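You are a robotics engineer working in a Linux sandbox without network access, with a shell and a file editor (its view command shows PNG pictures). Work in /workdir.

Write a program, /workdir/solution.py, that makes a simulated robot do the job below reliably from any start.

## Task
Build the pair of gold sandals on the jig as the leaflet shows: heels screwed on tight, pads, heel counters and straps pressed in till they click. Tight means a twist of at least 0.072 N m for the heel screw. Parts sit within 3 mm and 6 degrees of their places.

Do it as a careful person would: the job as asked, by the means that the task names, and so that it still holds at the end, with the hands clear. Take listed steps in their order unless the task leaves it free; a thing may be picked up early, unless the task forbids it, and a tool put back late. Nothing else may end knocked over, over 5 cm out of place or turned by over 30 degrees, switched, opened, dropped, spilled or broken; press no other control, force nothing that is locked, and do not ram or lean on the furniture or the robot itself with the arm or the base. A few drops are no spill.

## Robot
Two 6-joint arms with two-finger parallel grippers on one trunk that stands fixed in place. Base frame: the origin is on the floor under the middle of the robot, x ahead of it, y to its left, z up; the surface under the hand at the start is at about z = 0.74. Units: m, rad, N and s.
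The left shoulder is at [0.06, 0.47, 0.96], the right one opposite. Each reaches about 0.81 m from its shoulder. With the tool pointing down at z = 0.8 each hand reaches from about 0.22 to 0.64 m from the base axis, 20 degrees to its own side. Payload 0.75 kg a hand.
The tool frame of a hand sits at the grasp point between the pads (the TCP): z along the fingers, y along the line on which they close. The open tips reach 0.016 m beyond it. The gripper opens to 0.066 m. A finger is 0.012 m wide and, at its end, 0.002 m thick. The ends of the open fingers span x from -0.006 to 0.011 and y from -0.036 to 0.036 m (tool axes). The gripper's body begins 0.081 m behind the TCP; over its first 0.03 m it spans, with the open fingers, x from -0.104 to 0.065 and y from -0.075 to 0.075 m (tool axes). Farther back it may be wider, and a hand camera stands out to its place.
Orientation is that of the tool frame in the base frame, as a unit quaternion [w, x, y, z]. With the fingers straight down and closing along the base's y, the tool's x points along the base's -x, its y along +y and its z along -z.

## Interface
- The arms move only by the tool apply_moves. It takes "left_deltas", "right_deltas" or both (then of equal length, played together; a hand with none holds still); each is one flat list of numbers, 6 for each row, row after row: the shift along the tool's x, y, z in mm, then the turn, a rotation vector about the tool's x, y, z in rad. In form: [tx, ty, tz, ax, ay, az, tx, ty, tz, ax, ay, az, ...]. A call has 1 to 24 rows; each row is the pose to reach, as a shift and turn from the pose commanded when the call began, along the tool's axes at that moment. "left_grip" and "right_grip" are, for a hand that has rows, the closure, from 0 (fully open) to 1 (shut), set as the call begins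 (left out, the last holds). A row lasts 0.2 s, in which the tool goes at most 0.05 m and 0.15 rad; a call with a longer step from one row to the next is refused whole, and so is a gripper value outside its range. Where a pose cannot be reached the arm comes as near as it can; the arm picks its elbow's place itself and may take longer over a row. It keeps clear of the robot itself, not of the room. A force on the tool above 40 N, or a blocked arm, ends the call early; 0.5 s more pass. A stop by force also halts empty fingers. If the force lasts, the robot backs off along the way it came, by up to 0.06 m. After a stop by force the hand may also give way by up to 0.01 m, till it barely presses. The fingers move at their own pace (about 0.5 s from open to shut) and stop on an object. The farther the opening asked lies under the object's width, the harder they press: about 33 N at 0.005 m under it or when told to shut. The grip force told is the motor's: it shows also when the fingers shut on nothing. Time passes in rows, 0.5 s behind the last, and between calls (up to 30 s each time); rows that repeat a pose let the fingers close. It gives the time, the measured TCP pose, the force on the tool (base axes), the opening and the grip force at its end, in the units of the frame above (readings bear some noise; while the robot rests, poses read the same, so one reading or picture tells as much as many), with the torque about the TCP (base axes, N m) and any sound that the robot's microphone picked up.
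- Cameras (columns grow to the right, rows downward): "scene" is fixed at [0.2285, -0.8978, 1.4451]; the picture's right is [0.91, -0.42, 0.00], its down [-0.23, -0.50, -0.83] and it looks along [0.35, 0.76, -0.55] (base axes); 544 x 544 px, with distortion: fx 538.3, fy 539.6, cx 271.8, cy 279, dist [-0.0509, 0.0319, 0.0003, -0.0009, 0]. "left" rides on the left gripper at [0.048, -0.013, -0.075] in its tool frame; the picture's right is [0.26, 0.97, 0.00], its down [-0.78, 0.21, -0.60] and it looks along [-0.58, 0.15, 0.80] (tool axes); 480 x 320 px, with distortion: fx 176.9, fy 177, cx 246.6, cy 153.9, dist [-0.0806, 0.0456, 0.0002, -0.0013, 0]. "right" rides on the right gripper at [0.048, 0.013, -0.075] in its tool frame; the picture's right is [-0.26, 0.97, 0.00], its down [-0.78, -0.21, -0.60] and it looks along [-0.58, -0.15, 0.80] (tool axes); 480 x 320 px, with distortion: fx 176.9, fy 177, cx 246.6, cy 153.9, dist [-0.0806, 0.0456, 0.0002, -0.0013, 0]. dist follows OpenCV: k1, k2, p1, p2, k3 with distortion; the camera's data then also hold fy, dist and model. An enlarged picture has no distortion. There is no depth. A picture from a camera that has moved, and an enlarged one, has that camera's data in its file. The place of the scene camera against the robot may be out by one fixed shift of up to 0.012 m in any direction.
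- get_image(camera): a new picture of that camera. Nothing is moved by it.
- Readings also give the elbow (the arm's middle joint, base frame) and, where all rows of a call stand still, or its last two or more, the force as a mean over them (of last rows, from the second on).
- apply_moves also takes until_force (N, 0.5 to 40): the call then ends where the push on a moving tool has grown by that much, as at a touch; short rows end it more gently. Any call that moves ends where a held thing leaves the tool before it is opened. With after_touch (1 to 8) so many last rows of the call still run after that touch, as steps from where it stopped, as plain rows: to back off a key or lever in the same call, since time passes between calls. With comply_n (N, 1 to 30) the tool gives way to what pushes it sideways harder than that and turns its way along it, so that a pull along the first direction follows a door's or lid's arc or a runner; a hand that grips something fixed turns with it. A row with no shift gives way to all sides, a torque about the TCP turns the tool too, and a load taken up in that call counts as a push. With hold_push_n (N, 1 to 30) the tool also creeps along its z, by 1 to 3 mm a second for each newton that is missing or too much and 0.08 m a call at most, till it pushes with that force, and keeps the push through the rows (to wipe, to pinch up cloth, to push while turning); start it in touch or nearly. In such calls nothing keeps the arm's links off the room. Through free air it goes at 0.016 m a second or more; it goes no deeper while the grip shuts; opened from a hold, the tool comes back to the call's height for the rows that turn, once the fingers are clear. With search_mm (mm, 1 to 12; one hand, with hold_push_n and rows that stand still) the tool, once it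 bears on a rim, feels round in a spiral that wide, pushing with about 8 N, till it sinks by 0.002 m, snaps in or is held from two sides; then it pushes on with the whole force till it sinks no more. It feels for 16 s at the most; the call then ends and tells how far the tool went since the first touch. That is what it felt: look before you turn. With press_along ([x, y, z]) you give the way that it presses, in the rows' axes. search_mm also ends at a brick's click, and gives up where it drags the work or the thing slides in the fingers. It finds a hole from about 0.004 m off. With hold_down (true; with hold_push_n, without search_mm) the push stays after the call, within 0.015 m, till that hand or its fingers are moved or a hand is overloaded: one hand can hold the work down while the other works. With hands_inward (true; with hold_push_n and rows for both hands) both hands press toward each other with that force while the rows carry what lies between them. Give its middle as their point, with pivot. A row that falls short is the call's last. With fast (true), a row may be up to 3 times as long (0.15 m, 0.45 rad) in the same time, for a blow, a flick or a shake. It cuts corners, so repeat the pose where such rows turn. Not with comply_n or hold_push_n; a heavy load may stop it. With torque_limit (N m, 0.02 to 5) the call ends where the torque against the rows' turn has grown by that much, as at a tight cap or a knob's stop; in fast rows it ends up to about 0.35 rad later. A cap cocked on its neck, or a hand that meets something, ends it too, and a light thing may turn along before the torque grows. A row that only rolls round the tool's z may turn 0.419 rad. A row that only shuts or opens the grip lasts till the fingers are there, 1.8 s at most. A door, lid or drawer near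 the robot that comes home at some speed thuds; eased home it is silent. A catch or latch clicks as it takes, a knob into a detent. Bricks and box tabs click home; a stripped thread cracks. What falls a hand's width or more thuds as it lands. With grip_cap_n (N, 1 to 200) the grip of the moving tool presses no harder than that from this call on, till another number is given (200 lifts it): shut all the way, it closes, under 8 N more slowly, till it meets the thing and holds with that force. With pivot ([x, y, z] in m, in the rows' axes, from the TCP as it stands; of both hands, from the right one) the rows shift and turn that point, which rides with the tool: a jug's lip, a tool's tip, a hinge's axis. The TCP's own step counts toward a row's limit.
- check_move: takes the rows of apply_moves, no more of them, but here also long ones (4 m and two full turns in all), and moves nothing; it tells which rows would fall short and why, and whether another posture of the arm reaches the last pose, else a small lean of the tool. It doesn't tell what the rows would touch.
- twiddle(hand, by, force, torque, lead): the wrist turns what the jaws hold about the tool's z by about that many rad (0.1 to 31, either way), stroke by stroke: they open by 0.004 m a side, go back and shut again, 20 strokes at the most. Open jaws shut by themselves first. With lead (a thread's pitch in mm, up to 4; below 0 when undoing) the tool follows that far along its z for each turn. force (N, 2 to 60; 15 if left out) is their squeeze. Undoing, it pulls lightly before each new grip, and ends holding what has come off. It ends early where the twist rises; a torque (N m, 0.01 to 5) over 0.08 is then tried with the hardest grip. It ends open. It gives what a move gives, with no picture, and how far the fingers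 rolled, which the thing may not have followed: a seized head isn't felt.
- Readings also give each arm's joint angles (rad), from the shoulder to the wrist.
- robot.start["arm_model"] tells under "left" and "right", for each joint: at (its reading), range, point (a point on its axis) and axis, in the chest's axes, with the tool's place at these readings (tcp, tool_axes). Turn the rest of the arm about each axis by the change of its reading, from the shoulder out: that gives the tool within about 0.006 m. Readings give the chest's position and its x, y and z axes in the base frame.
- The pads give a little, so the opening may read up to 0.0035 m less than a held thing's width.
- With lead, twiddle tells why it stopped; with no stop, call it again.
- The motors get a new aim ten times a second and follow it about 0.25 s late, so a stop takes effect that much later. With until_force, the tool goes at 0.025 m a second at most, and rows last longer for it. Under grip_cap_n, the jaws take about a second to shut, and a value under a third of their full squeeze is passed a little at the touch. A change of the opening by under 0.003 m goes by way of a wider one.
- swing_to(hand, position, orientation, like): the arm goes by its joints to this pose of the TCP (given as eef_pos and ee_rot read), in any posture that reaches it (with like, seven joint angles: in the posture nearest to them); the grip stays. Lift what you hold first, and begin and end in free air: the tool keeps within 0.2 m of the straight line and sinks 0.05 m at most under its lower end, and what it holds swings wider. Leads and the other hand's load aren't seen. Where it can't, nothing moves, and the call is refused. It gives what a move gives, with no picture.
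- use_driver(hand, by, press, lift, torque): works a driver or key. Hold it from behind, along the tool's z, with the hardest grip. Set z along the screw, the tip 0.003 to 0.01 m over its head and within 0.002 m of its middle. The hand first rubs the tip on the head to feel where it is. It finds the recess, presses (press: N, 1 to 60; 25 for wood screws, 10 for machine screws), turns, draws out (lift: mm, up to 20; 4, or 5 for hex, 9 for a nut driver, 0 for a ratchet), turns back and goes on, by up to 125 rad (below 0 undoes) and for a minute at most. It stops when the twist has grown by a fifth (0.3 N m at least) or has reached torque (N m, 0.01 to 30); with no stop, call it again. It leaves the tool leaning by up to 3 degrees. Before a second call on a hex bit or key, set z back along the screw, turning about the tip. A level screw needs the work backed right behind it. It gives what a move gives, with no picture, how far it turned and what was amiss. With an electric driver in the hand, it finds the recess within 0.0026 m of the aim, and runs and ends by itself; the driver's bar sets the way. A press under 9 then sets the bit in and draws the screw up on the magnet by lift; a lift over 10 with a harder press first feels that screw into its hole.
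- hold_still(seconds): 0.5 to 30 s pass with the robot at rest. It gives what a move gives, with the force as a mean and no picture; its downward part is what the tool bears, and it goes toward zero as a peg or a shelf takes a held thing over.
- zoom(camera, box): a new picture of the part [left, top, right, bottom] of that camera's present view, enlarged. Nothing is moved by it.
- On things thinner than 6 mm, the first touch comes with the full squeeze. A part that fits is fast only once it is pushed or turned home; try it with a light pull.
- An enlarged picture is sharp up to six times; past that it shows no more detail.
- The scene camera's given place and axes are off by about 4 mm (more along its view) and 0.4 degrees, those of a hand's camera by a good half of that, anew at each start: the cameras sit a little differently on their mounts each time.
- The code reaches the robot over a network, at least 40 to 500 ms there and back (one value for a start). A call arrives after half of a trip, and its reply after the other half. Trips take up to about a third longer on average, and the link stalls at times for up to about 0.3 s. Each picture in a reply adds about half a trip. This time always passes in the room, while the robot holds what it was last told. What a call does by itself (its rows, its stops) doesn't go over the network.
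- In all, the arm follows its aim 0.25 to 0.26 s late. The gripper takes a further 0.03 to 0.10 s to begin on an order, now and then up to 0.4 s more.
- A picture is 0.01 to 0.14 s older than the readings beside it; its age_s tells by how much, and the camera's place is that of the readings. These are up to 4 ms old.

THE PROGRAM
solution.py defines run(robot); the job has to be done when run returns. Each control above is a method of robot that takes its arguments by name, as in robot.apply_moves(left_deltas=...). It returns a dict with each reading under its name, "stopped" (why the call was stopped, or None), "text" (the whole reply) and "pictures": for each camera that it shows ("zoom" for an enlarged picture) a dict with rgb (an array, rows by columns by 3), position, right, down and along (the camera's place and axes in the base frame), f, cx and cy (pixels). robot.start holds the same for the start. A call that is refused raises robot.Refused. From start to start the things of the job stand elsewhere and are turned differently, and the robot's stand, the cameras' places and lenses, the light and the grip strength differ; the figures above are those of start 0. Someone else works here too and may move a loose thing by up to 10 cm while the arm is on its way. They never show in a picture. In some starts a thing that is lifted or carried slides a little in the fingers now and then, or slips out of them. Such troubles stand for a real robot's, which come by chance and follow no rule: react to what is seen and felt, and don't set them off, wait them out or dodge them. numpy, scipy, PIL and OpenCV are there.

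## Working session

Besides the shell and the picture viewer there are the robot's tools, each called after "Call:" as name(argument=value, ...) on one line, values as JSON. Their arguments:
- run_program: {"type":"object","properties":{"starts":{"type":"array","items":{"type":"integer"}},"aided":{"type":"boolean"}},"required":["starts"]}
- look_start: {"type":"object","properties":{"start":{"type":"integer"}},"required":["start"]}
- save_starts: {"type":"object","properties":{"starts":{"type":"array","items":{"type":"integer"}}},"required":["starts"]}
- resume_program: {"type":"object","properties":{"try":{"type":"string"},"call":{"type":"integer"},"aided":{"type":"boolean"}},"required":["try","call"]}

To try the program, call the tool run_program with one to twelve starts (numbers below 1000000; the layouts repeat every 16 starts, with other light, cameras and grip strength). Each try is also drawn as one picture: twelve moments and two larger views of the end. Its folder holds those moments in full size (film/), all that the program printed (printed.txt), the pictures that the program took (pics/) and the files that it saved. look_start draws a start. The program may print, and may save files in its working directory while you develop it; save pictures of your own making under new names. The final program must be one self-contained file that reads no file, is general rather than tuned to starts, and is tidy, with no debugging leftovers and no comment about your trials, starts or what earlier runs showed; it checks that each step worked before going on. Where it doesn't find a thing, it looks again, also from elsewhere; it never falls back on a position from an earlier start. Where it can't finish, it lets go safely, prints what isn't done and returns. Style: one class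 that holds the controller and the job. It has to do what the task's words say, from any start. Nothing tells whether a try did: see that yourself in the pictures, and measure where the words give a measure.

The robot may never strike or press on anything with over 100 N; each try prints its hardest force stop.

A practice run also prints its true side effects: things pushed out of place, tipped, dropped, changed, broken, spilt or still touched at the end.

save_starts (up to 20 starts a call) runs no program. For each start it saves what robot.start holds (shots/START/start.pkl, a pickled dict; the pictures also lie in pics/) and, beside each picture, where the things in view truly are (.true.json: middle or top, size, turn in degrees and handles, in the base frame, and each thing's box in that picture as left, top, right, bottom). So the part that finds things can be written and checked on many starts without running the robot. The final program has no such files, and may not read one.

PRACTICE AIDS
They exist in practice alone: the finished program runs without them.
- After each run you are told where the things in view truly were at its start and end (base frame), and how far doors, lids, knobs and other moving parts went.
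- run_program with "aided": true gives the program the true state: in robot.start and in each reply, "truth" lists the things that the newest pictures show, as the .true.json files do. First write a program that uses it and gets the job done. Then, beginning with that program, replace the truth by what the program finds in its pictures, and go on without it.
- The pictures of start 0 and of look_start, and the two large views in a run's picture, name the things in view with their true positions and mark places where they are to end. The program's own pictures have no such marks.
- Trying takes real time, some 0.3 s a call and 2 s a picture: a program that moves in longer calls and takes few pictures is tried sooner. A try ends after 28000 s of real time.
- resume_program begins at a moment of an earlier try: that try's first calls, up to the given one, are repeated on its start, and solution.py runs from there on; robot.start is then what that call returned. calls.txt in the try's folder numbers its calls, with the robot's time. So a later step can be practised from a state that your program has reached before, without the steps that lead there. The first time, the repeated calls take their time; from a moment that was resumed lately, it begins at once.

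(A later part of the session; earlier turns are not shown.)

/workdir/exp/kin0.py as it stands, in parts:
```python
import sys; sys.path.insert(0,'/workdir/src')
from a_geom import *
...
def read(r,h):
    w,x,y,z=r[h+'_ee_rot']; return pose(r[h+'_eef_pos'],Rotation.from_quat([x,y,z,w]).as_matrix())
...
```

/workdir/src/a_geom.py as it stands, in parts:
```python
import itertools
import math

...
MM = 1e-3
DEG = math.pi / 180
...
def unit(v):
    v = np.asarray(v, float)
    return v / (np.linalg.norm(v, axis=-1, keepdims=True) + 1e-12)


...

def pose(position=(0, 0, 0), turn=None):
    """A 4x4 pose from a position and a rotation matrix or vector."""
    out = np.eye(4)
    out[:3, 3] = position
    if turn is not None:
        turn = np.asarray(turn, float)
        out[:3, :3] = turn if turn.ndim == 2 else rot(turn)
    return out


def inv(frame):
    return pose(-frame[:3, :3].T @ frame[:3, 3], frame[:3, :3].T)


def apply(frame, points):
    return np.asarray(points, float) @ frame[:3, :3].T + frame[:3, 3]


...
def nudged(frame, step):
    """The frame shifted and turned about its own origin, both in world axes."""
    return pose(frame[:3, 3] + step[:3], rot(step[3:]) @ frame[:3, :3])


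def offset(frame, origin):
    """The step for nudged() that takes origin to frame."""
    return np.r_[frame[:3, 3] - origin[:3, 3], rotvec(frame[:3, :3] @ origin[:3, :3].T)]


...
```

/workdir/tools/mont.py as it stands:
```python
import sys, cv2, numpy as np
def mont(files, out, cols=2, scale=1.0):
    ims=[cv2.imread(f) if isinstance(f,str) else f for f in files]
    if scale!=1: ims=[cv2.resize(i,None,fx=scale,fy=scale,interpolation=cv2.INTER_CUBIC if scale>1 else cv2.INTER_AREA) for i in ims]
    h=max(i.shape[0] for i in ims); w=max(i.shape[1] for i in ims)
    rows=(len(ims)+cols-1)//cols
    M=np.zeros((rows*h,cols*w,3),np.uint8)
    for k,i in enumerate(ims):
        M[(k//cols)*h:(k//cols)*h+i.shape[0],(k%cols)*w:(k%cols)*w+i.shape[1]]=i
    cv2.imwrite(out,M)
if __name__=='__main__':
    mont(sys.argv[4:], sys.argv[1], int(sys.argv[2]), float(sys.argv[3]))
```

View /workdir/tmp/a.png

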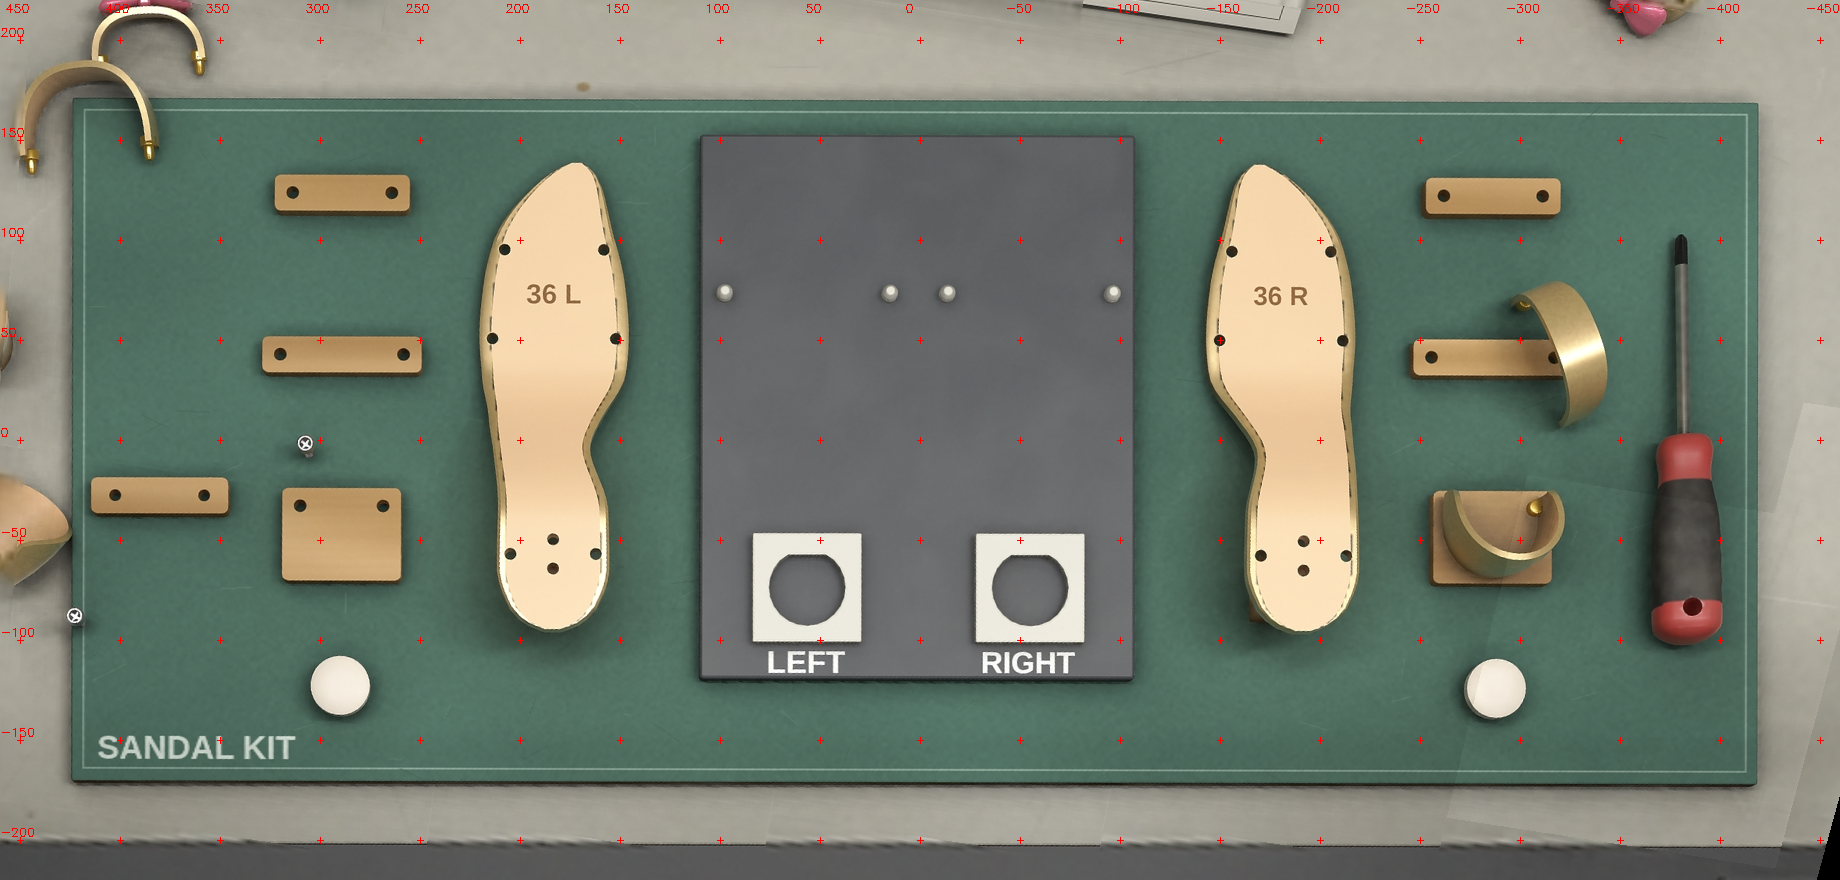

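View /workdir/tmp/b.png

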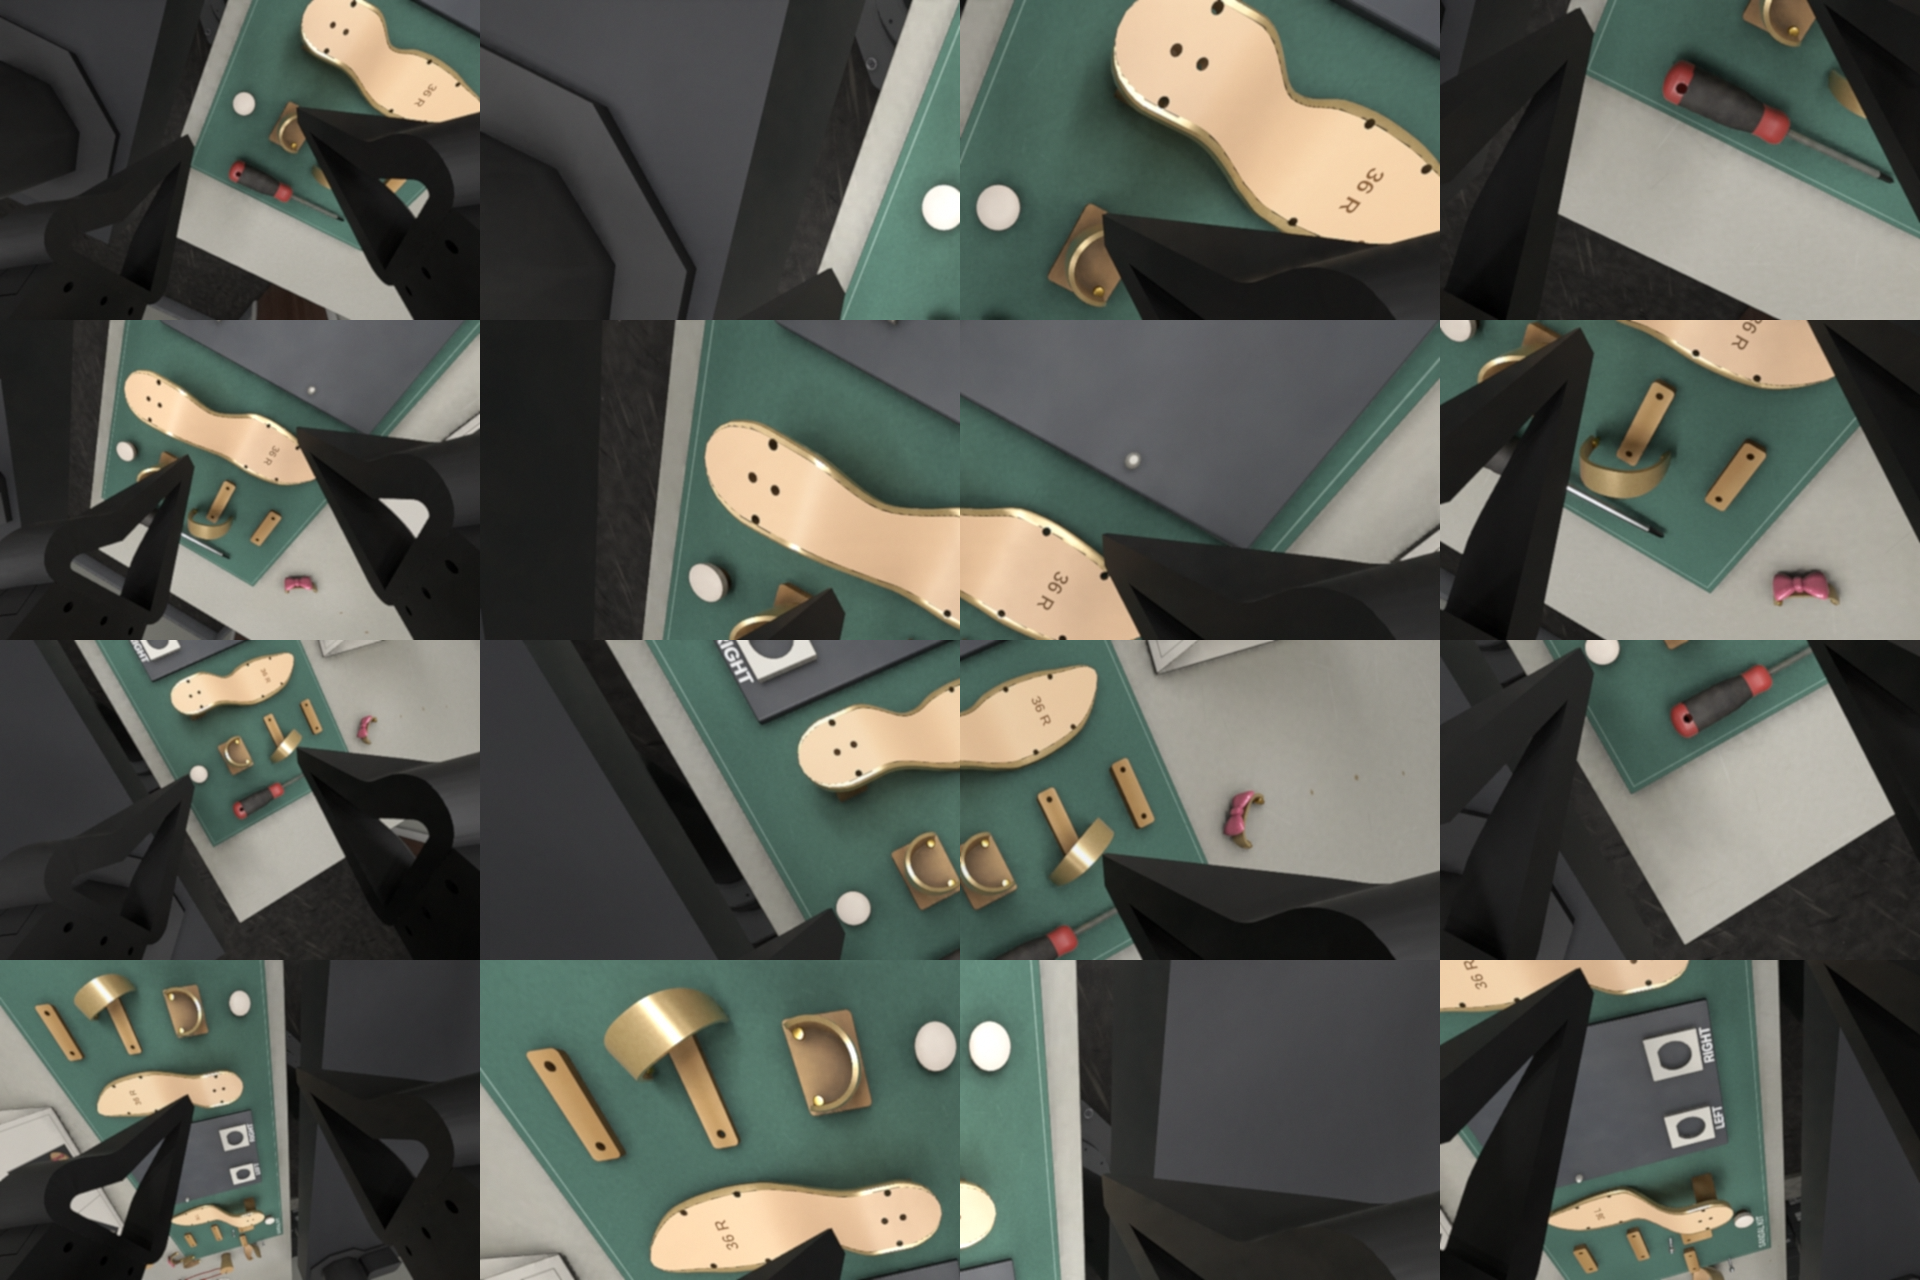

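```bash
cd /workdir && sed -i 's/^import math$/import math\nfrom types import SimpleNamespace as Record/' src/a_geom.py && cat > src/b_mesh.py <<'EOF'
from a_geom import *  # DEV


# ---------------------------------------------------------------- meshes

(TABLE, MAT, JIG, WHITE, WOOD, CREAM, GOLD, TAN, BRASS, PINK, STEEL, HOLE, BROWN, RED, BLACK,
 ANY) = range(16)


def loft(rings, paint, caps=None, crease=40):
    """A skin of quads over rings of points (mm).

    paint is one colour, or one for each band, or for each band and place round the ring.
    caps gives the colours of the two ends; None leaves an end open.
    """
    rings = np.asarray(rings, float)
    count, size = rings.shape[:2]
    index = np.arange(count * size).reshape(count, size)
    after = np.roll(index, -1, 1)
    faces = [np.stack([index[:-1], after[:-1], after[1:], index[1:]], -1).reshape(-1, 4)]
    paint = np.asarray(paint)
    paint = np.broadcast_to(paint[:, None] if paint.ndim == 1 else paint, (count - 1, size))
    paints = [paint.ravel()]
    k = np.arange((size - 1) // 2)
    strips = np.stack([k, k + 1, size - 2 - k, size - 1 - k], -1)
    lids = [index[0][strips][:, ::-1], index[-1][strips]]
    points = rings.reshape(-1, 3) * MM
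    whole = points[np.vstack(faces + lids)]
    volume = np.sum(whole[:, 0] * np.cross(whole[:, 2] - whole[:, 0], whole[:, 3] - whole[:, 1]))
    for lid, colour in zip(lids, caps or (paint[0, 0], paint[-1, 0])):
        if colour is not None:
            faces.append(lid)
            paints.append(np.full(len(lid), colour))
    faces = np.vstack(faces)
    return Record(points=points, faces=faces[:, ::-1] if volume < -1e-15 else faces,
                  paint=np.concatenate(paints), crease=crease)


def level(outline, z):
    return np.c_[outline, np.broadcast_to(z, len(outline))]


def circle(x, y, radius, sides=16):
    angle = np.arange(sides) * 2 * math.pi / sides
    radius = radius * 2 / (1 + math.cos(math.pi / sides))
    return np.c_[x + radius * np.cos(angle), y + radius * np.sin(angle)]


def rounded(x, y, length, width, radius, steps=4):
    """The outline of a rectangle with round corners."""
    corners = []
    for k, (sx, sy) in enumerate(((1, 1), (-1, 1), (-1, -1), (1, -1))):
        angle = (k + (np.linspace(0, 1, steps) if steps > 1 else np.array([.5]))) * math.pi / 2
        corners.append(np.c_[x + sx * (length / 2 - radius) + radius * np.cos(angle),
                             y + sy * (width / 2 - radius) + radius * np.sin(angle)])
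    return np.vstack(corners)


def slab(outline, low, high, paint, top=None):
    return loft([level(outline, low), level(outline, high)], paint,
                (paint, paint if top is None else top))


def box(low, high, paint):
    (x0, y0, z0), (x1, y1, z1) = low, high
    return slab([(x0, y0), (x1, y0), (x1, y1), (x0, y1)], z0, z1, paint)


def turned(x, y, profile, paint, sides=16, crease=40):
    """A round piece from (radius, height) pairs."""
    return loft([level(circle(x, y, r, sides), z) for r, z in profile], paint, crease=crease)


def hole(x, y, z, radius):
    return loft([level(circle(x, y, radius), z + 0.05)], HOLE, (None, HOLE))


def mesh(*pieces):
    """Pieces joined into one shape, with the edges that can show in a picture."""
    starts = np.cumsum([0] + [len(p.points) for p in pieces])
    points = np.vstack([p.points for p in pieces])
    faces = np.vstack([p.faces + s for p, s in zip(pieces, starts)])
    paint = np.concatenate([p.paint for p in pieces]).astype(int)
    crease = np.concatenate([np.full(len(p.faces), p.crease * DEG) for p in pieces])
    quads = points[faces]
    span = np.cross(quads[:, 2] - quads[:, 0], quads[:, 3] - quads[:, 1])
    area = np.linalg.norm(span, axis=1) / 2
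    normals = span / (2 * area[:, None] + 1e-18)
    sides = {}
    for f, quad in enumerate(faces.tolist()):
        for a, b in zip(quad, quad[1:] + quad[:1]):
            if a != b:
                sides.setdefault((min(a, b), max(a, b)), []).append(f)
    ends = np.array(list(sides))
    pair = np.array([(f[0], f[-1]) for f in sides.values()])
    one, two = pair.T
    sharp = ((one == two) | (paint[one] != paint[two])
             | (np.sum(normals[one] * normals[two], 1) < np.cos(crease[one])))
    middle = (points.min(0) + points.max(0)) / 2
    bounds = np.cumsum([0] + [len(p.faces) for p in pieces])
    chunks = [np.arange(a, min(a + 96, b)) for first, b in zip(bounds, bounds[1:])
              for a in range(first, b, 96)]
    centres = np.array([quads[c].reshape(-1, 3).mean(0) for c in chunks])
    radii = np.array([np.linalg.norm(quads[c] - m, axis=2).max() for c, m in zip(chunks, centres)])
    return Record(points=points, faces=faces, quads=quads, paint=paint, normals=normals, area=area,
                  planes=np.sum(normals * quads.mean(1), 1), ends=ends, pair=pair, sharp=sharp,
                  middle=middle, radius=np.linalg.norm(points - middle, axis=1).max(),
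                  chunks=chunks, centres=centres, radii=radii)


def scatter(shape, count):
    """Points spread evenly over a shape, and the face of each."""
    k = np.arange(count) + 0.5
    face = np.searchsorted(np.cumsum(shape.area), k * shape.area.sum() / count)
    s, t = (k * 0.7548777 % 1)[:, None], (k * 0.5698403 % 1)[:, None]
    a, b, c, d = shape.quads[face].transpose(1, 0, 2)
    return (a + (b - a) * s) * (1 - t) + (d + (c - d) * s) * t, face


def node(local, parent=None, shape=None, **more):
    """A frame that rides on its parent; with a shape it is a body."""
    return Record(local=np.array(local, float), parent=parent, shape=shape, **more)


def world(frame):
    return frame.local if frame.parent is None else world(frame.parent) @ frame.local


def lineage(frame):
    return [] if frame is None else [frame] + lineage(frame.parent)


def among(thing, things):
    return any(thing is other for other in things)


def cast(eye, rays, bodies):
    """For unit rays from one eye: distance to the first body, its paint there and its number."""
    depth = np.full(len(rays), np.inf)
    paint = np.full(len(rays), ANY)
    which = np.full(len(rays), -1)
    for number, body in enumerate(bodies):
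        shape, frame = body.shape, world(body)
        origin, local = apply(inv(frame), eye), rays @ frame[:3, :3]
        centres = shape.centres - origin
        clear = np.sum(centres ** 2, 1) - shape.radii ** 2
        near = centres @ local.T > np.where(clear > 0, np.sqrt(np.abs(clear)), -np.inf)[:, None]
        if not near.any():
            continue
        height = shape.planes - shape.normals @ origin
        corners = shape.quads - origin
        walls = np.cross(corners, np.roll(corners, -1, 1))
        for c in np.flatnonzero(near.any(1)):
            faces, some = shape.chunks[c], np.flatnonzero(near[c])
            faces = faces[height[faces] < 0]
            inside = walls[faces].reshape(-1, 3) @ local[some].T <= 1e-12
            f, r = np.nonzero(inside.reshape(len(faces), 4, len(some)).all(1))
            f, r = faces[f], some[r]
            reach = height[f] / np.minimum(np.sum(shape.normals[f] * local[r], 1), -1e-9)
            order = np.argsort(-reach)
            order = order[reach[order] < depth[r[order]]]
            depth[r[order]], paint[r[order]] = reach[order], shape.paint[f[order]]
            which[r[order]] = number
    return depth, paint, which
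EOF
cat > src/d_vision.py <<'EOF'
from b_mesh import *  # DEV


# ---------------------------------------------------------------- pictures

# For each paint: mean and spread of log brightness, warmth and redness, against the table top.
COLOURS = np.array([
    [0.00, 0.00, 0.00, 0.22, 0.07, 0.04],
    [-0.55, -0.36, -0.22, 0.25, 0.10, 0.06],
    [-0.58, -0.14, 0.06, 0.25, 0.07, 0.04],
    [0.25, -0.04, 0.02, 0.30, 0.07, 0.05],
    [-0.25, 0.64, -0.06, 0.35, 0.16, 0.06],
    [0.25, 0.24, 0.01, 0.20, 0.10, 0.05],
    [-0.30, 0.50, -0.12, 0.40, 0.18, 0.08],
    [-0.15, 0.45, -0.02, 0.40, 0.14, 0.06],
    [-0.40, 0.90, -0.22, 0.50, 0.35, 0.12],
    [-0.25, 0.35, 0.55, 0.40, 0.16, 0.20],
    [-0.40, -0.08, 0.00, 0.60, 0.14, 0.09],
    [-1.20, 0.30, -0.03, 0.50, 0.35, 0.12],
    [-0.90, 0.55, -0.10, 0.40, 0.25, 0.10],
    [-0.55, 0.90, 0.50, 0.40, 0.25, 0.18],
    [-1.70, -0.05, 0.02, 0.45, 0.14, 0.08],
    [-0.60, 0.00, 0.00, 1.50, 0.90, 0.60]])


def tones(rgb):
    """Log brightness, warmth (red over blue) and redness (magenta over green)."""
    r, g, b = np.moveaxis(np.log(np.asarray(rgb, np.float32) + 6), -1, 0)
    return np.stack([(r + g + b) / 3, r - b, (r + b) / 2 - g], -1)


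def misfit(tone, paint):
    """The squared distance of tones from what a paint should look like."""
    return np.sum(((tone - COLOURS[paint, :3]) / COLOURS[paint, 3:]) ** 2, -1)


def likeness(tone, paint):
    return (1 + misfit(tone, paint) / 5) ** -4 / np.prod(COLOURS[paint, 3:])


def make_view(picture, camera):
    """An undistorted picture with the frame of the camera that took it."""
    rgb = picture["rgb"]
    tone = tones(rgb[::4, ::4]).reshape(-1, 3)
    grey = tone[(np.abs(tone[:, 1] - 0.05) < 0.22) & (np.abs(tone[:, 2]) < 0.1) & (tone[:, 0] > 4.7)]
    white = np.median(grey, 0) if len(grey) > 100 else np.array([5.15, 0.06, -0.02])
    return Record(rgb=rgb, camera=camera, f=float(picture["f"]), white=white,
                  centre=np.array([picture["cx"], picture["cy"]], float) - PIXEL_MIDDLE,
                  size=np.array(rgb.shape[1::-1]),
                  smooth=cv2.GaussianBlur(rgb.astype(np.float32), (0, 0), 0.7))


PIXEL_MIDDLE = 0.5


def project(view, points):
    """Pixels and depths of world points."""
    seen = apply(inv(world(view.camera)), points)
    return view.centre + view.f * seen[..., :2] / np.maximum(seen[..., 2:], 1e-4), seen[..., 2]


def sight(view, pixels):
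    """The eye and the unit rays through pixels."""
    frame = world(view.camera)
    rays = np.c_[(np.reshape(pixels, (-1, 2)) - view.centre) / view.f]
    return frame[:3, 3], unit(level(rays, 1.0) @ frame[:3, :3].T)


def framed(view, pixels, margin=0):
    return np.all((pixels >= margin) & (pixels <= view.size - 1 - margin), -1)


def lookup(image, pixels):
    flat = np.reshape(pixels, (-1, 2)).astype(np.float32)
    rows = np.zeros((len(flat) // 1024 + 1, 1024, 2), np.float32)
    rows.reshape(-1, 2)[:len(flat)] = flat
    values = cv2.remap(image, rows, None, cv2.INTER_LINEAR, borderMode=cv2.BORDER_REPLICATE)
    values = values.reshape((-1,) + image.shape[2:])[:len(flat)]
    return values.reshape(np.shape(pixels)[:-1] + image.shape[2:])


def pixel_grid(view, step):
    return np.stack(np.meshgrid(*(np.arange(step / 2, n, step) for n in view.size)), -1)


def balance(view, bodies):
    """Work out the picture's exposure and colour cast from the surfaces it should show."""
    pixels = pixel_grid(view, 16).reshape(-1, 2)
    paint = cast(*sight(view, pixels), bodies)[1]
    rgb = lookup(view.smooth, pixels)
    tone = tones(rgb) - COLOURS[paint, :3]
    fair = np.all(np.abs(tone - view.white) < (1.0, 0.22, 0.12), 1) & (rgb.max(1) < 250)
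    plain = fair & np.isin(paint, (TABLE, MAT, JIG, WHITE, CREAM))
    if plain.sum() > 12:
        view.white = np.median(tone[plain], 0)


def outline(view, body, bodies, spacing):
    """Points along the edges of a body that should show, with the paint on either side."""
    shape, frame = body.shape, world(body)
    eye = world(view.camera)[:3, 3]
    facing = (shape.normals @ apply(inv(frame), eye) > shape.planes)[shape.pair]
    rim = facing[:, 0] != facing[:, 1]
    edges = np.flatnonzero(rim | (shape.sharp & facing[:, 0]))
    a, b = apply(frame, shape.points)[shape.ends[edges].T]
    cuts = np.ceil(np.linalg.norm(b - a, axis=1) / 0.01 + 1e-9).astype(int)
    edge = np.repeat(np.arange(len(edges)), cuts)
    share = 1 / cuts[edge]
    begin = (np.arange(len(edge)) - (np.cumsum(cuts) - cuts)[edge]) * share
    (p, q), depth = project(view, a[edge] + (b - a)[edge] * np.array([begin, begin + share])[..., None])
    shown = (depth.min(0) > 0.02) & (framed(view, p) | framed(view, q))
    length = np.linalg.norm(q - p, axis=1) * shown
    marks = np.arange(spacing / 2, length.sum(), max(spacing, length.sum() / 500))
    k = np.searchsorted(np.cumsum(length), marks)
    along = begin[k] + share[k] * (1 - (np.cumsum(length)[k] - marks) / length[k])
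    points = a[edge[k]] + (b - a)[edge[k]] * along[:, None]
    pixels, depth = project(view, points)
    normals = unit(q - p)[k] @ [[0, 1], [-1, 0]]
    probes = pixels + np.array([0, -2.2, 2.2])[:, None, None] * normals
    reach, paint, _ = (v.reshape(3, -1) for v in cast(*sight(view, probes), bodies))
    distance = np.linalg.norm(points - eye, axis=1)
    keep = (framed(view, pixels, 4) & (reach[0] > distance - 0.6 * MM)
            & (reach[1:].min(0) > distance - 0.012 - 12 * depth / view.f))
    return Record(view=view, body=body, points=apply(inv(frame), points[keep]), pixels=pixels[keep],
                  normals=normals[keep], paint=paint[1:, keep], scale=view.f / depth[keep],
                  edge=edges[edge[k]][keep], along=along[keep])


def find_edges(trace, reach, choices=4):
    """Search across each outline point for steps in colour that could be that edge."""
    view = trace.view
    steps = np.arange(-reach - 3, reach + 4)
    line = trace.pixels[:, None] + steps[:, None] * trace.normals[:, None]
    tangent = (trace.normals @ [[0, 1], [-1, 0]])[:, None]
    rgb = sum(lookup(view.smooth, line + k * tangent) for k in (-1.2, 0, 1.2)) / 3
    change = rgb[:, 2:] - rgb[:, :-2]
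    grey = change.mean(2, keepdims=True)
    slope = np.sqrt(grey[..., 0] ** 2 + 1.5 * np.sum((change - grey) ** 2, 2))
    before, here, after = slope[:, 1:-3], slope[:, 2:-2], slope[:, 3:-1]
    tone = tones(rgb) - view.white
    burnt = rgb.max(2) > 248
    fits = []
    for part, paint in zip((slice(0, -6), slice(6, None)), trace.paint):
        wrong = misfit(tone[:, part], paint[:, None])
        bright = (COLOURS[paint, 0] > -0.45)[:, None]
        fits.append(np.where(burnt[:, part] & bright, np.minimum(wrong, 8), wrong))
    plausible = 1 / (1 + (fits[0] / 14) ** 2) / (1 + (fits[1] / 14) ** 2)
    weight = here ** 2 / (here ** 2 + 12 ** 2) * plausible
    weight *= (here >= before) & (here > after) & (here > 3.5) & framed(view, line[:, 3:-3], 2)
    place = steps[3:-3] + 0.5 * (after - before) / np.maximum(2 * here - before - after, 1e-3)
    best = np.argsort(-weight, 1)[:, :choices]
    trace.weight = np.take_along_axis(weight, best, 1)
    trace.found = np.where(trace.weight > 0, np.take_along_axis(place, best, 1), 0)
    trace.trust = np.where(trace.paint[0] == trace.paint[1], 0.4, 1.0)
    return trace


def edge_errors(trace, blur):
    """How far each outline point is from its likely edge (pixels), how sure that is, and the
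    change of that distance with the point's place."""
    view = trace.view
    points = apply(world(trace.body), trace.points)
    pixels, depth = project(view, points)
    gaps = trace.found - np.sum((pixels - trace.pixels) * trace.normals, 1)[:, None]
    spread = np.hypot(blur, 0.2 * MM * trace.scale)
    votes = trace.weight * np.exp(-0.5 * (gaps / spread[:, None]) ** 2)
    total = votes.sum(1)
    error = np.sum(votes * gaps, 1) / (total + 1e-12)
    slant = np.sum((pixels - view.centre) * trace.normals, 1) / view.f
    pull = np.c_[trace.normals, -slant] * (view.f / depth)[:, None] @ world(view.camera)[:3, :3].T
    return Record(points=points, error=error, sure=total / (total + 0.15), spread=spread, pull=pull)


def spread(position, angle):
    """The information of a pose known to so many mm and degrees (one value, or one an axis)."""
    sigma = np.r_[np.broadcast_to(position, 3) * MM, np.broadcast_to(angle, 3) * DEG]
    return np.diag(sigma ** -2.0)


def loose(frame, information, about=None):
    """A frame that a fit may move, with what is known of it beforehand (in its parent's axes)."""
    return Record(frame=frame, information=information,
                  about=(frame.local if about is None else about).copy())


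def levers(frame, points, pull):
    """How distances along pull change when a frame is nudged in its parent's axes."""
    axes = np.eye(3) if frame.parent is None else world(frame.parent)[:3, :3]
    return np.c_[pull @ axes, np.cross(points - world(frame)[:3, 3], pull) @ axes]


def fit(views, targets, bodies, free, reaches=(10, 4)):
    """Move the free frames till the targets' edges lie on the edges in the pictures.

    Gives, for each target, the share of its outline that was found and how many points showed,
    and for each free frame the covariance that is left.
    """
    size = 6 * len(free)
    for reach in reaches:
        traces = [outline(view, body, bodies, 4 if reach < 8 else 6)
                  for view in views for body in targets]
        traces = [find_edges(trace, reach) for trace in traces if len(trace.points)]
        for blur in np.geomspace(reach / 2, max(reach / 7, 0.6), 5):
            normal, right = np.zeros((size, size)), np.zeros(size)
            for k, item in enumerate(free):
                block = slice(6 * k, 6 * k + 6)
                normal[block, block] = item.information
                right[block] = item.information @ offset(item.about, item.frame.local)
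            for trace in traces:
                seen = edge_errors(trace, blur)
                rows = np.zeros((len(seen.error), size))
                for k, item in enumerate(free):
                    sign = (among(item.frame, lineage(trace.body))
                            - among(item.frame, lineage(trace.view.camera)))
                    if sign:
                        rows[:, 6 * k:6 * k + 6] = sign * levers(item.frame, seen.points, seen.pull)
                weight = 0.5 * seen.sure * trace.trust / seen.spread ** 2
                normal += rows.T @ (rows * weight[:, None])
                right += rows.T @ (weight * seen.error)
            for item, step in zip(free, np.linalg.solve(normal, right).reshape(-1, 6)):
                item.frame.local = nudged(item.frame.local, step)
    found, shown = np.zeros((2, len(targets)))
    for trace in traces:
        k = next(k for k, body in enumerate(targets) if body is trace.body)
        found[k] += np.sum(np.minimum(edge_errors(trace, 0.8).sure / 0.7, 1) * trace.trust)
        shown[k] += trace.trust.sum()
    covariance = np.linalg.inv(normal)
    return Record(share=found / np.maximum(shown, 1), shown=shown, found=found, traces=traces,
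                  covariance=[covariance[k:k + 6, k:k + 6] for k in range(0, size, 6)])


def paint_maps(view, paints, blur):
    """For each paint, how likely each pixel shows it."""
    tone = tones(view.smooth) - view.white
    tone[view.smooth.min(2) > 235] = 0
    odds = {p: likeness(tone, p) for p in (TABLE, MAT, JIG, WHITE, WOOD, CREAM, GOLD, BLACK, ANY)}
    total = sum(odds.values())
    return [cv2.GaussianBlur((odds[p] / total).astype(np.float32), (0, 0), blur) for p in paints]


def search_pose(view, points, paints, pivot, sigma, rounds=12, crowd=500):
    """The step about a pivot that lays painted world points on like colours in the picture."""
    kinds, kind = np.unique(paints, return_inverse=True)
    weight = 1 / np.sqrt(np.bincount(kind))[kind]
    camera = inv(world(view.camera))
    random = np.random.default_rng(0)
    sigma = np.asarray(sigma, float)
    mean, covariance = np.zeros(6), np.eye(6)
    for turn in range(rounds):
        if turn % 4 == 0:
            maps = np.array(paint_maps(view, list(kinds) + [BLACK], 6 / (1 + turn / 2)))
            maps = np.pad(maps[:-1] - 0.35 * (1 - maps[-1]), ((0, 0), (1, 1), (1, 1)))
        draws = random.multivariate_normal(mean, covariance, crowd * (4 if turn == 0 else 1))
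        steps = draws * sigma
        axes = (camera[:3, :3] @ Rotation.from_rotvec(steps[:, 3:]).as_matrix()).astype(np.float32)
        seen = axes @ (points - pivot).T.astype(np.float32)
        seen += apply(camera, pivot + steps[:, :3])[:, :, None]
        scale = view.f / np.maximum(seen[:, 2], 1e-3)
        u, v = (np.clip(seen[:, k] * scale + view.centre[k] + 1.5, 0, view.size[k] + 1).astype(int)
                for k in (0, 1))
        score = maps[kind, v, u] @ weight / weight.sum() - 0.0005 * np.sum(draws ** 2, 1)
        best = draws[np.argsort(-score)[:crowd // 12]]
        mean, covariance = best.mean(0), 1.2 * np.cov(best.T) + 1e-6 * np.eye(6)
    return mean * sigma, score.max()
EOF
cat > exp/dev.py <<'EOF'
import sys,pickle,time; sys.path[:0]=['/workdir/src','/workdir/tools']
from d_vision import *
from mont import mont
np.set_printoptions(precision=2,suppress=True,linewidth=200)
def fat(p):
    p=dict(p); p['rgb']=cv2.imdecode(p['png'],1); return p
def slim(p):
    p=dict(p); p['png']=cv2.imencode('.png',p.pop('rgb'))[1]; return p
def campose(p):
    R=np.array([p['right'],p['down'],p['along']]).T; u,_,vt=np.linalg.svd(R); return pose(p['position'],u@vt)
def draw(view,targets,bodies,scale=1,spacing=3):
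    im=cv2.resize(view.rgb[...,::-1],None,fx=scale,fy=scale,interpolation=cv2.INTER_CUBIC)
    for b in targets:
        t=outline(view,b,bodies,spacing)
        if not len(t.points): continue
        find_edges(t,4); s=edge_errors(t,.8).sure
        for p,k in zip(t.pixels,s):
            cv2.circle(im,tuple(int(round(v*16)) for v in (p+.5)*scale-.5),10,(255,0,0) if k>.4 else (0,0,255),-1,cv2.LINE_AA,4)
    return im
def shapefit(groups,params,builders,reaches,prior=3.,fixed=(),verbose=True):
    """groups: list of (views,targets,bodies,free); builders: list of (fn(params)->pieces, [bodies])"""
    keys=[(k,i) for k in params if k not in fixed for i in range(np.size(params[k]))]
    for k in params: params[k]=np.array(params[k],float)
    p0={k:v.copy() for k,v in params.items()}
    pts=lambda fn:np.vstack([p.points for p in fn(params)])
    free=[]
    for g in groups:
        for f in g[3]:
            if not among(f,free): free.append(f)
    idx={id(f.frame):k for k,f in enumerate(free)}
    n=len(keys); size=n+6*len(free)
    for reach in reaches:
        D={}
        for fn,bs in builders:
            m=mesh(*fn(params)); base=m.points; d=np.zeros(base.shape+(n,),np.float32)
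            for j,(k,i) in enumerate(keys):
                params[k].flat[i]+=.01; d[...,j]=(pts(fn)-base)/.01; params[k].flat[i]-=.01
            for b in bs: b.shape=m; D[id(b)]=d
        traces=[outline(v,b,g[2],4) for g in groups for v in g[0] for b in g[1]]
        traces=[find_edges(t,reach) for t in traces if len(t.points)]
        for blur in np.geomspace(reach/2,max(reach/7,.6),4):
            N=np.zeros((size,size)); r=np.zeros(size); ss=sw=sn=0
            for j,(k,i) in enumerate(keys): N[j,j]=prior**-2; r[j]=(p0[k].flat[i]-params[k].flat[i])/prior**2
            for k,f in enumerate(free):
                b=slice(n+6*k,n+6*k+6); N[b,b]=f.information; r[b]=f.information@offset(f.about,f.frame.local)
            for t in traces:
                s=edge_errors(t,blur); cols=[];rows=[]
                if id(t.body) in D:
                    a,b=t.body.shape.ends[t.edge].T; d=D[id(t.body)]
                    rows.append(np.einsum('ni,nij->nj',s.pull*(1-t.along[:,None]),d[a])+np.einsum('ni,nij->nj',s.pull*t.along[:,None],d[b])); cols+=list(range(n))
                sg={}
                for fr in lineage(t.body): sg[id(fr)]=[fr,1]
                for fr in lineage(t.view.camera): sg.setdefault(id(fr),[fr,0])[1]-=1
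                for i,(fr,g) in sg.items():
                    if g and i in idx: rows.append(g*levers(fr,s.points,s.pull)); cols+=list(range(n+6*idx[i],n+6*idx[i]+6))
                if not rows: continue
                A=np.hstack(rows); w=.5*s.sure*t.trust/s.spread**2
                N[np.ix_(cols,cols)]+=A.T@(A*w[:,None]); r[cols]+=A.T@(w*s.error); ss+=np.sum(s.sure*s.error**2); sw+=s.sure.sum(); sn+=len(w)
            x=np.linalg.solve(N,r)
            for j,(k,i) in enumerate(keys): params[k].flat[i]+=x[j]
            for k,f in enumerate(free): f.frame.local=nudged(f.frame.local,x[n+6*k:n+6*k+6])
            for t in traces:
                if id(t.body) in D:
                    a,b=t.body.shape.ends[t.edge].T; d=D[id(t.body)]@x[:n]; t.points=t.points+d[a]*(1-t.along[:,None])+d[b]*t.along[:,None]
        if verbose: print('reach',reach,'rms %.3f sure %.3f n %d'%(np.sqrt(ss/sw),sw/sn,sn))
    for fn,bs in builders:
        m=mesh(*fn(params))
        for b in bs: b.shape=m
    return traces
def showp(P):
    for k,v in P.items(): print(k,'=',np.round(v,2).tolist(),end='; ')
    print()
EOF
cat > exp/m_board.py <<'EOF'
from dev import *
PB=dict(matz=[9.,7.],jig=[15,270,216,17],sock=[-78.5,55.5,54,54,22],D=[-77.5,18.8,15.7],stud=[69.5,14.2,96.5,4,24],
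  b1=[120,285,18,67,16],b2=[40,285,18,79,16],b3=[-50,285,45,59,16],b4=[-30,378],hx=[120,40,-36],hy=[24.6,30.6,20.6],hr=3.,post=[-75,180,30,30],stand=[8.])
def board_p(P):
    o=rounded(0,0,340,840,0,1); z=9
    out=[loft([level(o,0),level(o,P['matz'][1]),level(o,z)],[BROWN,MAT],(None,MAT))]
    for s in(1,-1):
        for k,n in enumerate(('b1','b2','b3')):
            x,y,l,w,h=P[n]; out.append(slab(rounded(x,s*y,l,w,3),z,h,BROWN,WOOD))
            out+=[hole(P['hx'][k],s*y+t*P['hy'][k],h,P['hr']) for t in(1,-1)]
        x,y,l,w=P['post']; out.append(slab(rounded(x,s*y,l,w,2,3),z,54,BROWN,WOOD))
        out.append(turned(-125,s*285,[(P['stand'][0],z),(P['stand'][0],17)],BROWN))
    x,y=P['b4']; _,_,l,w,h=P['b1']; out.append(slab(rounded(x,y,l,w,3),z,h,BROWN,WOOD)); out+=[hole(x,y+t*P['hy'][0],h,P['hr']) for t in(1,-1)]
    return out
def jig_p(P):
    x,l,w,z=P['jig']; out=[slab(rounded(x,0,l,w,1,2),9,z,JIG)]
    for s in(1,-1):
        x,y,l,w,h=P['sock']; a=np.arange(32)*np.pi/16; d=np.c_[np.cos(a),np.sin(a)]
        o=d/np.abs(d).max(1)[:,None]*[l/2,w/2]+[x,s*y]; i=d*P['D'][1]; i[:,0]=np.minimum(i[:,0],P['D'][2]); i+=[P['D'][0],s*y]
        out.append(loft([level(o,z),level(o,h),level(i,h),level(i,z)],[WHITE,WHITE,ANY],(None,None)))
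        x,y1,y2,r,t=P['stud']
        out+=[turned(x,s*y,[(r,z),(r,t-3),(r*.8,t-1.2),(r*.4,t)],WHITE,12,80) for y in(y1,y2)]
    return out
PS=dict(u=[0,1,4,10,20,35,50,65,80,95,110,125,140,155,170,185,200,215,228,236,239.3,240],
  lo=[-1,-7,-13,-19,-24.5,-26.5,-26,-24,-19,-15,-20,-31,-36.5,-37,-35,-32,-29,-26,-22,-18,-13,-10],
  hi=[1,7,13,19,24.5,26.5,26.5,27,28,29,31,34,36,37,36.5,34,29,20,7,-2,-7,-9],
  zu=[0,50,60,75,90,105,120,135,150,240], z=[44.5,40,29,16,6,1],top=[53,8],
  holes=[[29,0],[43,0],[36,20.6],[36,-20.6],[152,31],[152,-30],[196,25],[196,-24]],hr=[2.7,2.7,2.9],bev=[2.,1.])
def sole_p(P,s=1):
    U=np.array(P['u']); u=np.unique(np.r_[U,(U[1:]+U[:-1])/2]); th=lambda v:np.arccos(1-v/120)
    lo=CubicSpline(th(U),P['lo'])(th(u)); hi=CubicSpline(th(U),P['hi'])(th(u))
    t0,t1=P['top']; z=PchipInterpolator(P['zu'],np.r_[t0-8,t0-8,P['z'],t1-8,t1-8])(u)
    rings=[]
    for x,a,b,h in zip(u-120,lo,hi,z):
        e=min(P['bev'][0],(b-a)/3); d=P['bev'][1]
        rings.append([(x,s*a,h+d),(x,s*a,h+8-d),(x*.99,s*(a+e),h+8),(x*.99,s*(b-e),h+8),(x,s*b,h+8-d),(x,s*b,h+d),(x*.99,s*(b-e),h),(x*.99,s*(a+e),h)])
    out=[loft(rings,[[GOLD,GOLD,CREAM,GOLD,GOLD,GOLD,GOLD,GOLD]],crease=80)]
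    out+=[hole(x-120,s*y,t0 if k<4 else t1,P['hr'][min(k,2)]) for k,(x,y) in enumerate(P['holes'])]
    return out
def finger_p(s):
    rings=[level([(x0,s*y0),(x1,s*y0),(x1,s*y1),(x0,s*y1)],z) for z,x0,x1,y0,y1 in[(17,-7,7,-1,4),(-40,-27,27,-1,20),(-50,-33,33,-1,25),(-81,-33,33,-1,25)]]
    return [loft(rings,BLACK)]
def scene_bodies(B):
    board=node(pose((B[0],B[1],.74)),shape=mesh(*board_p(PB)))
    table=node(np.eye(4),board,mesh(box((-200,-570,-30),(500,1500,0),TABLE)))
    jig=node(np.eye(4),board,mesh(*jig_p(PB)))
    soles=[node(pose((15,s*180,9)),board,mesh(*sole_p(PS,s))) for s in(1,-1)]
    return table,board,jig,soles
def top_points(bodies,board):
    g=np.stack(np.meshgrid(np.arange(-.195,.21,.012),np.arange(-.47,.47,.012)),-1).reshape(-1,2)
    eye=apply(world(board),(0,0,5)); rays=unit(apply(world(board),level(g,0))-eye)
    d,p,_=cast(eye,rays,bodies); k=np.isin(p,(TABLE,MAT,JIG,WHITE,WOOD,CREAM))&((p!=MAT)|(np.arange(len(p))%3!=0))
    return (eye+rays*d[:,None])[k],p[k]
if __name__=='__main__':
    from kin0 import read
    data=[]
    for s in(10,5,7):
        log=pickle.load(open(f'../runs/005_start{s}/log.pkl','rb'))
        B=[t for t in log['truth'] if 'board' in t['name']][0]['centre']
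        table,board,jig,soles=scene_bodies(B); T=[board,jig]+soles; pts,pp=top_points([table]+T,board)
        ims=[]
        for h,r,pics in [('scene',None,log['scene'])]+log['views']:
            t0=time.time()
            cam=node(campose(pics[0])); c0=cam.local.copy(); views=[make_view(fat(p),cam) for p in pics]; bodies=[table]+T
            if r:
                tool=node(inv(c0)@read(r,h),cam); bodies+=[node(pose((0,k*.033,0)),tool,mesh(*finger_p(k))) for k in(1,-1)]
            piv=c0[:3,3] if r is None else read(r,h)[:3,3]
            st,sc=search_pose(views[0],pts,pp,piv,[.008]*3+([.05]*3 if r else [.005]*3),crowd=200)
            cam.local=inv(nudged(pose(piv),st)@pose(-piv))@c0; t1=time.time()
            for v in views: balance(v,bodies)
            fit(views[:1],T,bodies,[loose(cam,spread(10,3))],(10,5))
            res=fit(views,T,bodies,[loose(cam,spread(10,3))],(8,4))
            print(s,h,'%.2f'%sc,offset(cam.local,c0)*[1e3,1e3,1e3,57.3,57.3,57.3],res.share,'%.1f %.1f'%(t1-t0,time.time()-t1))
            data.append((s,h,cam.local)); ims.append(draw(views[0],T,bodies))
        if s==10: mont(ims[1:17],'../tmp/a.png',4)
    pickle.dump(data,open('../tmp/cams.pkl','wb'))
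EOF
cd exp && OMP_NUM_THREADS=1 python3 m_board.py | head -32
```

```text
10 scene 0.34 [-7.93 -1.44 -9.36 -0.1  -0.38  0.12] [0.89 0.7  0.   0.  ] 0.6 0.2
10 left 0.16 [ 0.65 -0.38 -4.57  2.67 -2.01 -2.25] [0.77 0.79 0.   0.  ] 0.3 0.1
10 left 0.10 [ 3.   -2.11 -4.44  1.93 -0.27 -2.26] [0.78 0.66 0.   0.  ] 0.3 0.1
10 left 0.14 [-1.9   2.13 -4.84  2.37 -2.21 -1.96] [0.65 0.85 0.   0.  ] 0.3 0.1
10 left 0.13 [-1.55 -0.4  -1.15  1.15 -1.12 -3.05] [0.78 0.68 0.   0.  ] 0.3 0.1
10 left 0.14 [-0.88 -0.81 -0.24  1.34 -0.75 -2.87] [0.82 0.74 0.   0.  ] 0.3 0.1
10 left 0.13 [ 2.55 -0.06 -3.65  2.76 -1.29 -2.51] [0.77 0.83 0.   0.  ] 0.2 0.1
10 left 0.16 [-1.88  0.26 -4.85  1.85 -1.88 -2.26] [0.91 0.91 0.   0.  ] 0.2 0.1
10 left -0.06 [-0.92 -0.03 -1.32  1.22 -0.85 -2.52] [0.61 0.79 0.   0.  ] 0.2 0.1
10 left 0.14 [-2.33  1.42 -5.85  2.48 -2.32 -2.53] [0.97 0.8  0.   0.  ] 0.2 0.1
10 left 0.13 [ 3.25  2.96 -5.37  1.78 -1.4  -2.53] [0.86 0.74 0.   0.  ] 0.2 0.1
10 left 0.16 [-0.29 -0.4  -3.4   2.19 -1.69 -2.55] [0.84 0.79 0.   0.  ] 0.2 0.1
10 left 0.13 [-3.08 -0.57 -4.52  1.83 -1.6  -3.02] [0.78 0.83 0.   0.  ] 0.3 0.1
10 left 0.13 [-0.29 -0.88 -2.59  1.92 -0.92 -2.88] [0.76 0.79 0.   0.  ] 0.2 0.1
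10 left 0.16 [-3.94 -1.52 -4.46  2.24 -2.09 -1.51] [0.72 0.88 0.   0.  ] 0.2 0.1
10 right 0.06 [ 5.99  3.36  7.52  1.83  4.13 -1.16] [0.65 0.57 0.   0.  ] 0.2 0.1
10 right 0.11 [11.01 -5.6   8.84  1.72  5.22 -0.79] [0.7 0.9 0.  0. ] 0.2 0.1
10 right 0.10 [6.08 1.27 3.5  3.73 2.42 0.53] [0.79 0.76 0.   0.  ] 0.3 0.1
10 right 0.19 [  1.52 -10.26   3.07   0.46   4.33  -1.45] [0.73 0.89 0.   0.  ] 0.3 0.1
10 right 0.13 [ 8.21 -8.43  3.85 -2.31  4.19 -2.11] [0.87 0.62 0.   0.  ] 0.3 0.1
10 right 0.12 [ 4.68 -3.21 10.55  1.56  4.48 -1.19] [0.7  0.86 0.   0.  ] 0.3 0.1
10 right 0.20 [ 1.44 -3.95  1.5   1.75  4.05 -0.64] [0.79 0.78 0.   0.  ] 0.2 0.1
10 right 0.17 [ 14.07 -10.42  -0.3   -0.09   4.74  -1.64] [0.75 0.85 0.   0.  ] 0.3 0.1
10 right 0.14 [ 1.96 -1.38 -2.23  3.04  3.65 -1.27] [0.82 0.59 0.   0.  ] 0.3 0.1
10 right 0.17 [ 5.   -5.2  -0.81  0.27  3.66 -0.83] [0.7  0.89 0.   0.  ] 0.2 0.1
10 right 0.13 [ 1.43 -4.52  6.84  3.38  3.08 -0.71] [0.67 0.69 0.   0.  ] 0.3 0.1
10 right 0.16 [ 4.97 -8.68 11.99  1.64  3.94  0.21] [0.7  0.84 0.   0.  ] 0.3 0.1
10 right 0.14 [ 3.89 -9.36  0.52 -1.57  3.93 -1.96] [0.71 0.85 0.   0.  ] 0.3 0.1
10 right 0.09 [ 0.51 -3.71  4.91  0.67  4.31 -1.94] [0.78 0.74 0.   0.  ] 0.3 0.1
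5 scene 0.28 [ -1.3   -3.06 -13.15  -0.25  -0.55   0.2 ] [0.56 0.59 0.   0.  ] 0.5 0.2
5 left 0.20 [-1.63  5.17 -1.31 -0.89  0.36 -1.11] [0.84 0.83 0.   0.  ] 0.3 0.1
5 left 0.16 [-2.42  5.49 -1.38 -0.96  0.83 -0.94] [0.86 0.81 0.   0.  ] 0.3 0.1
```

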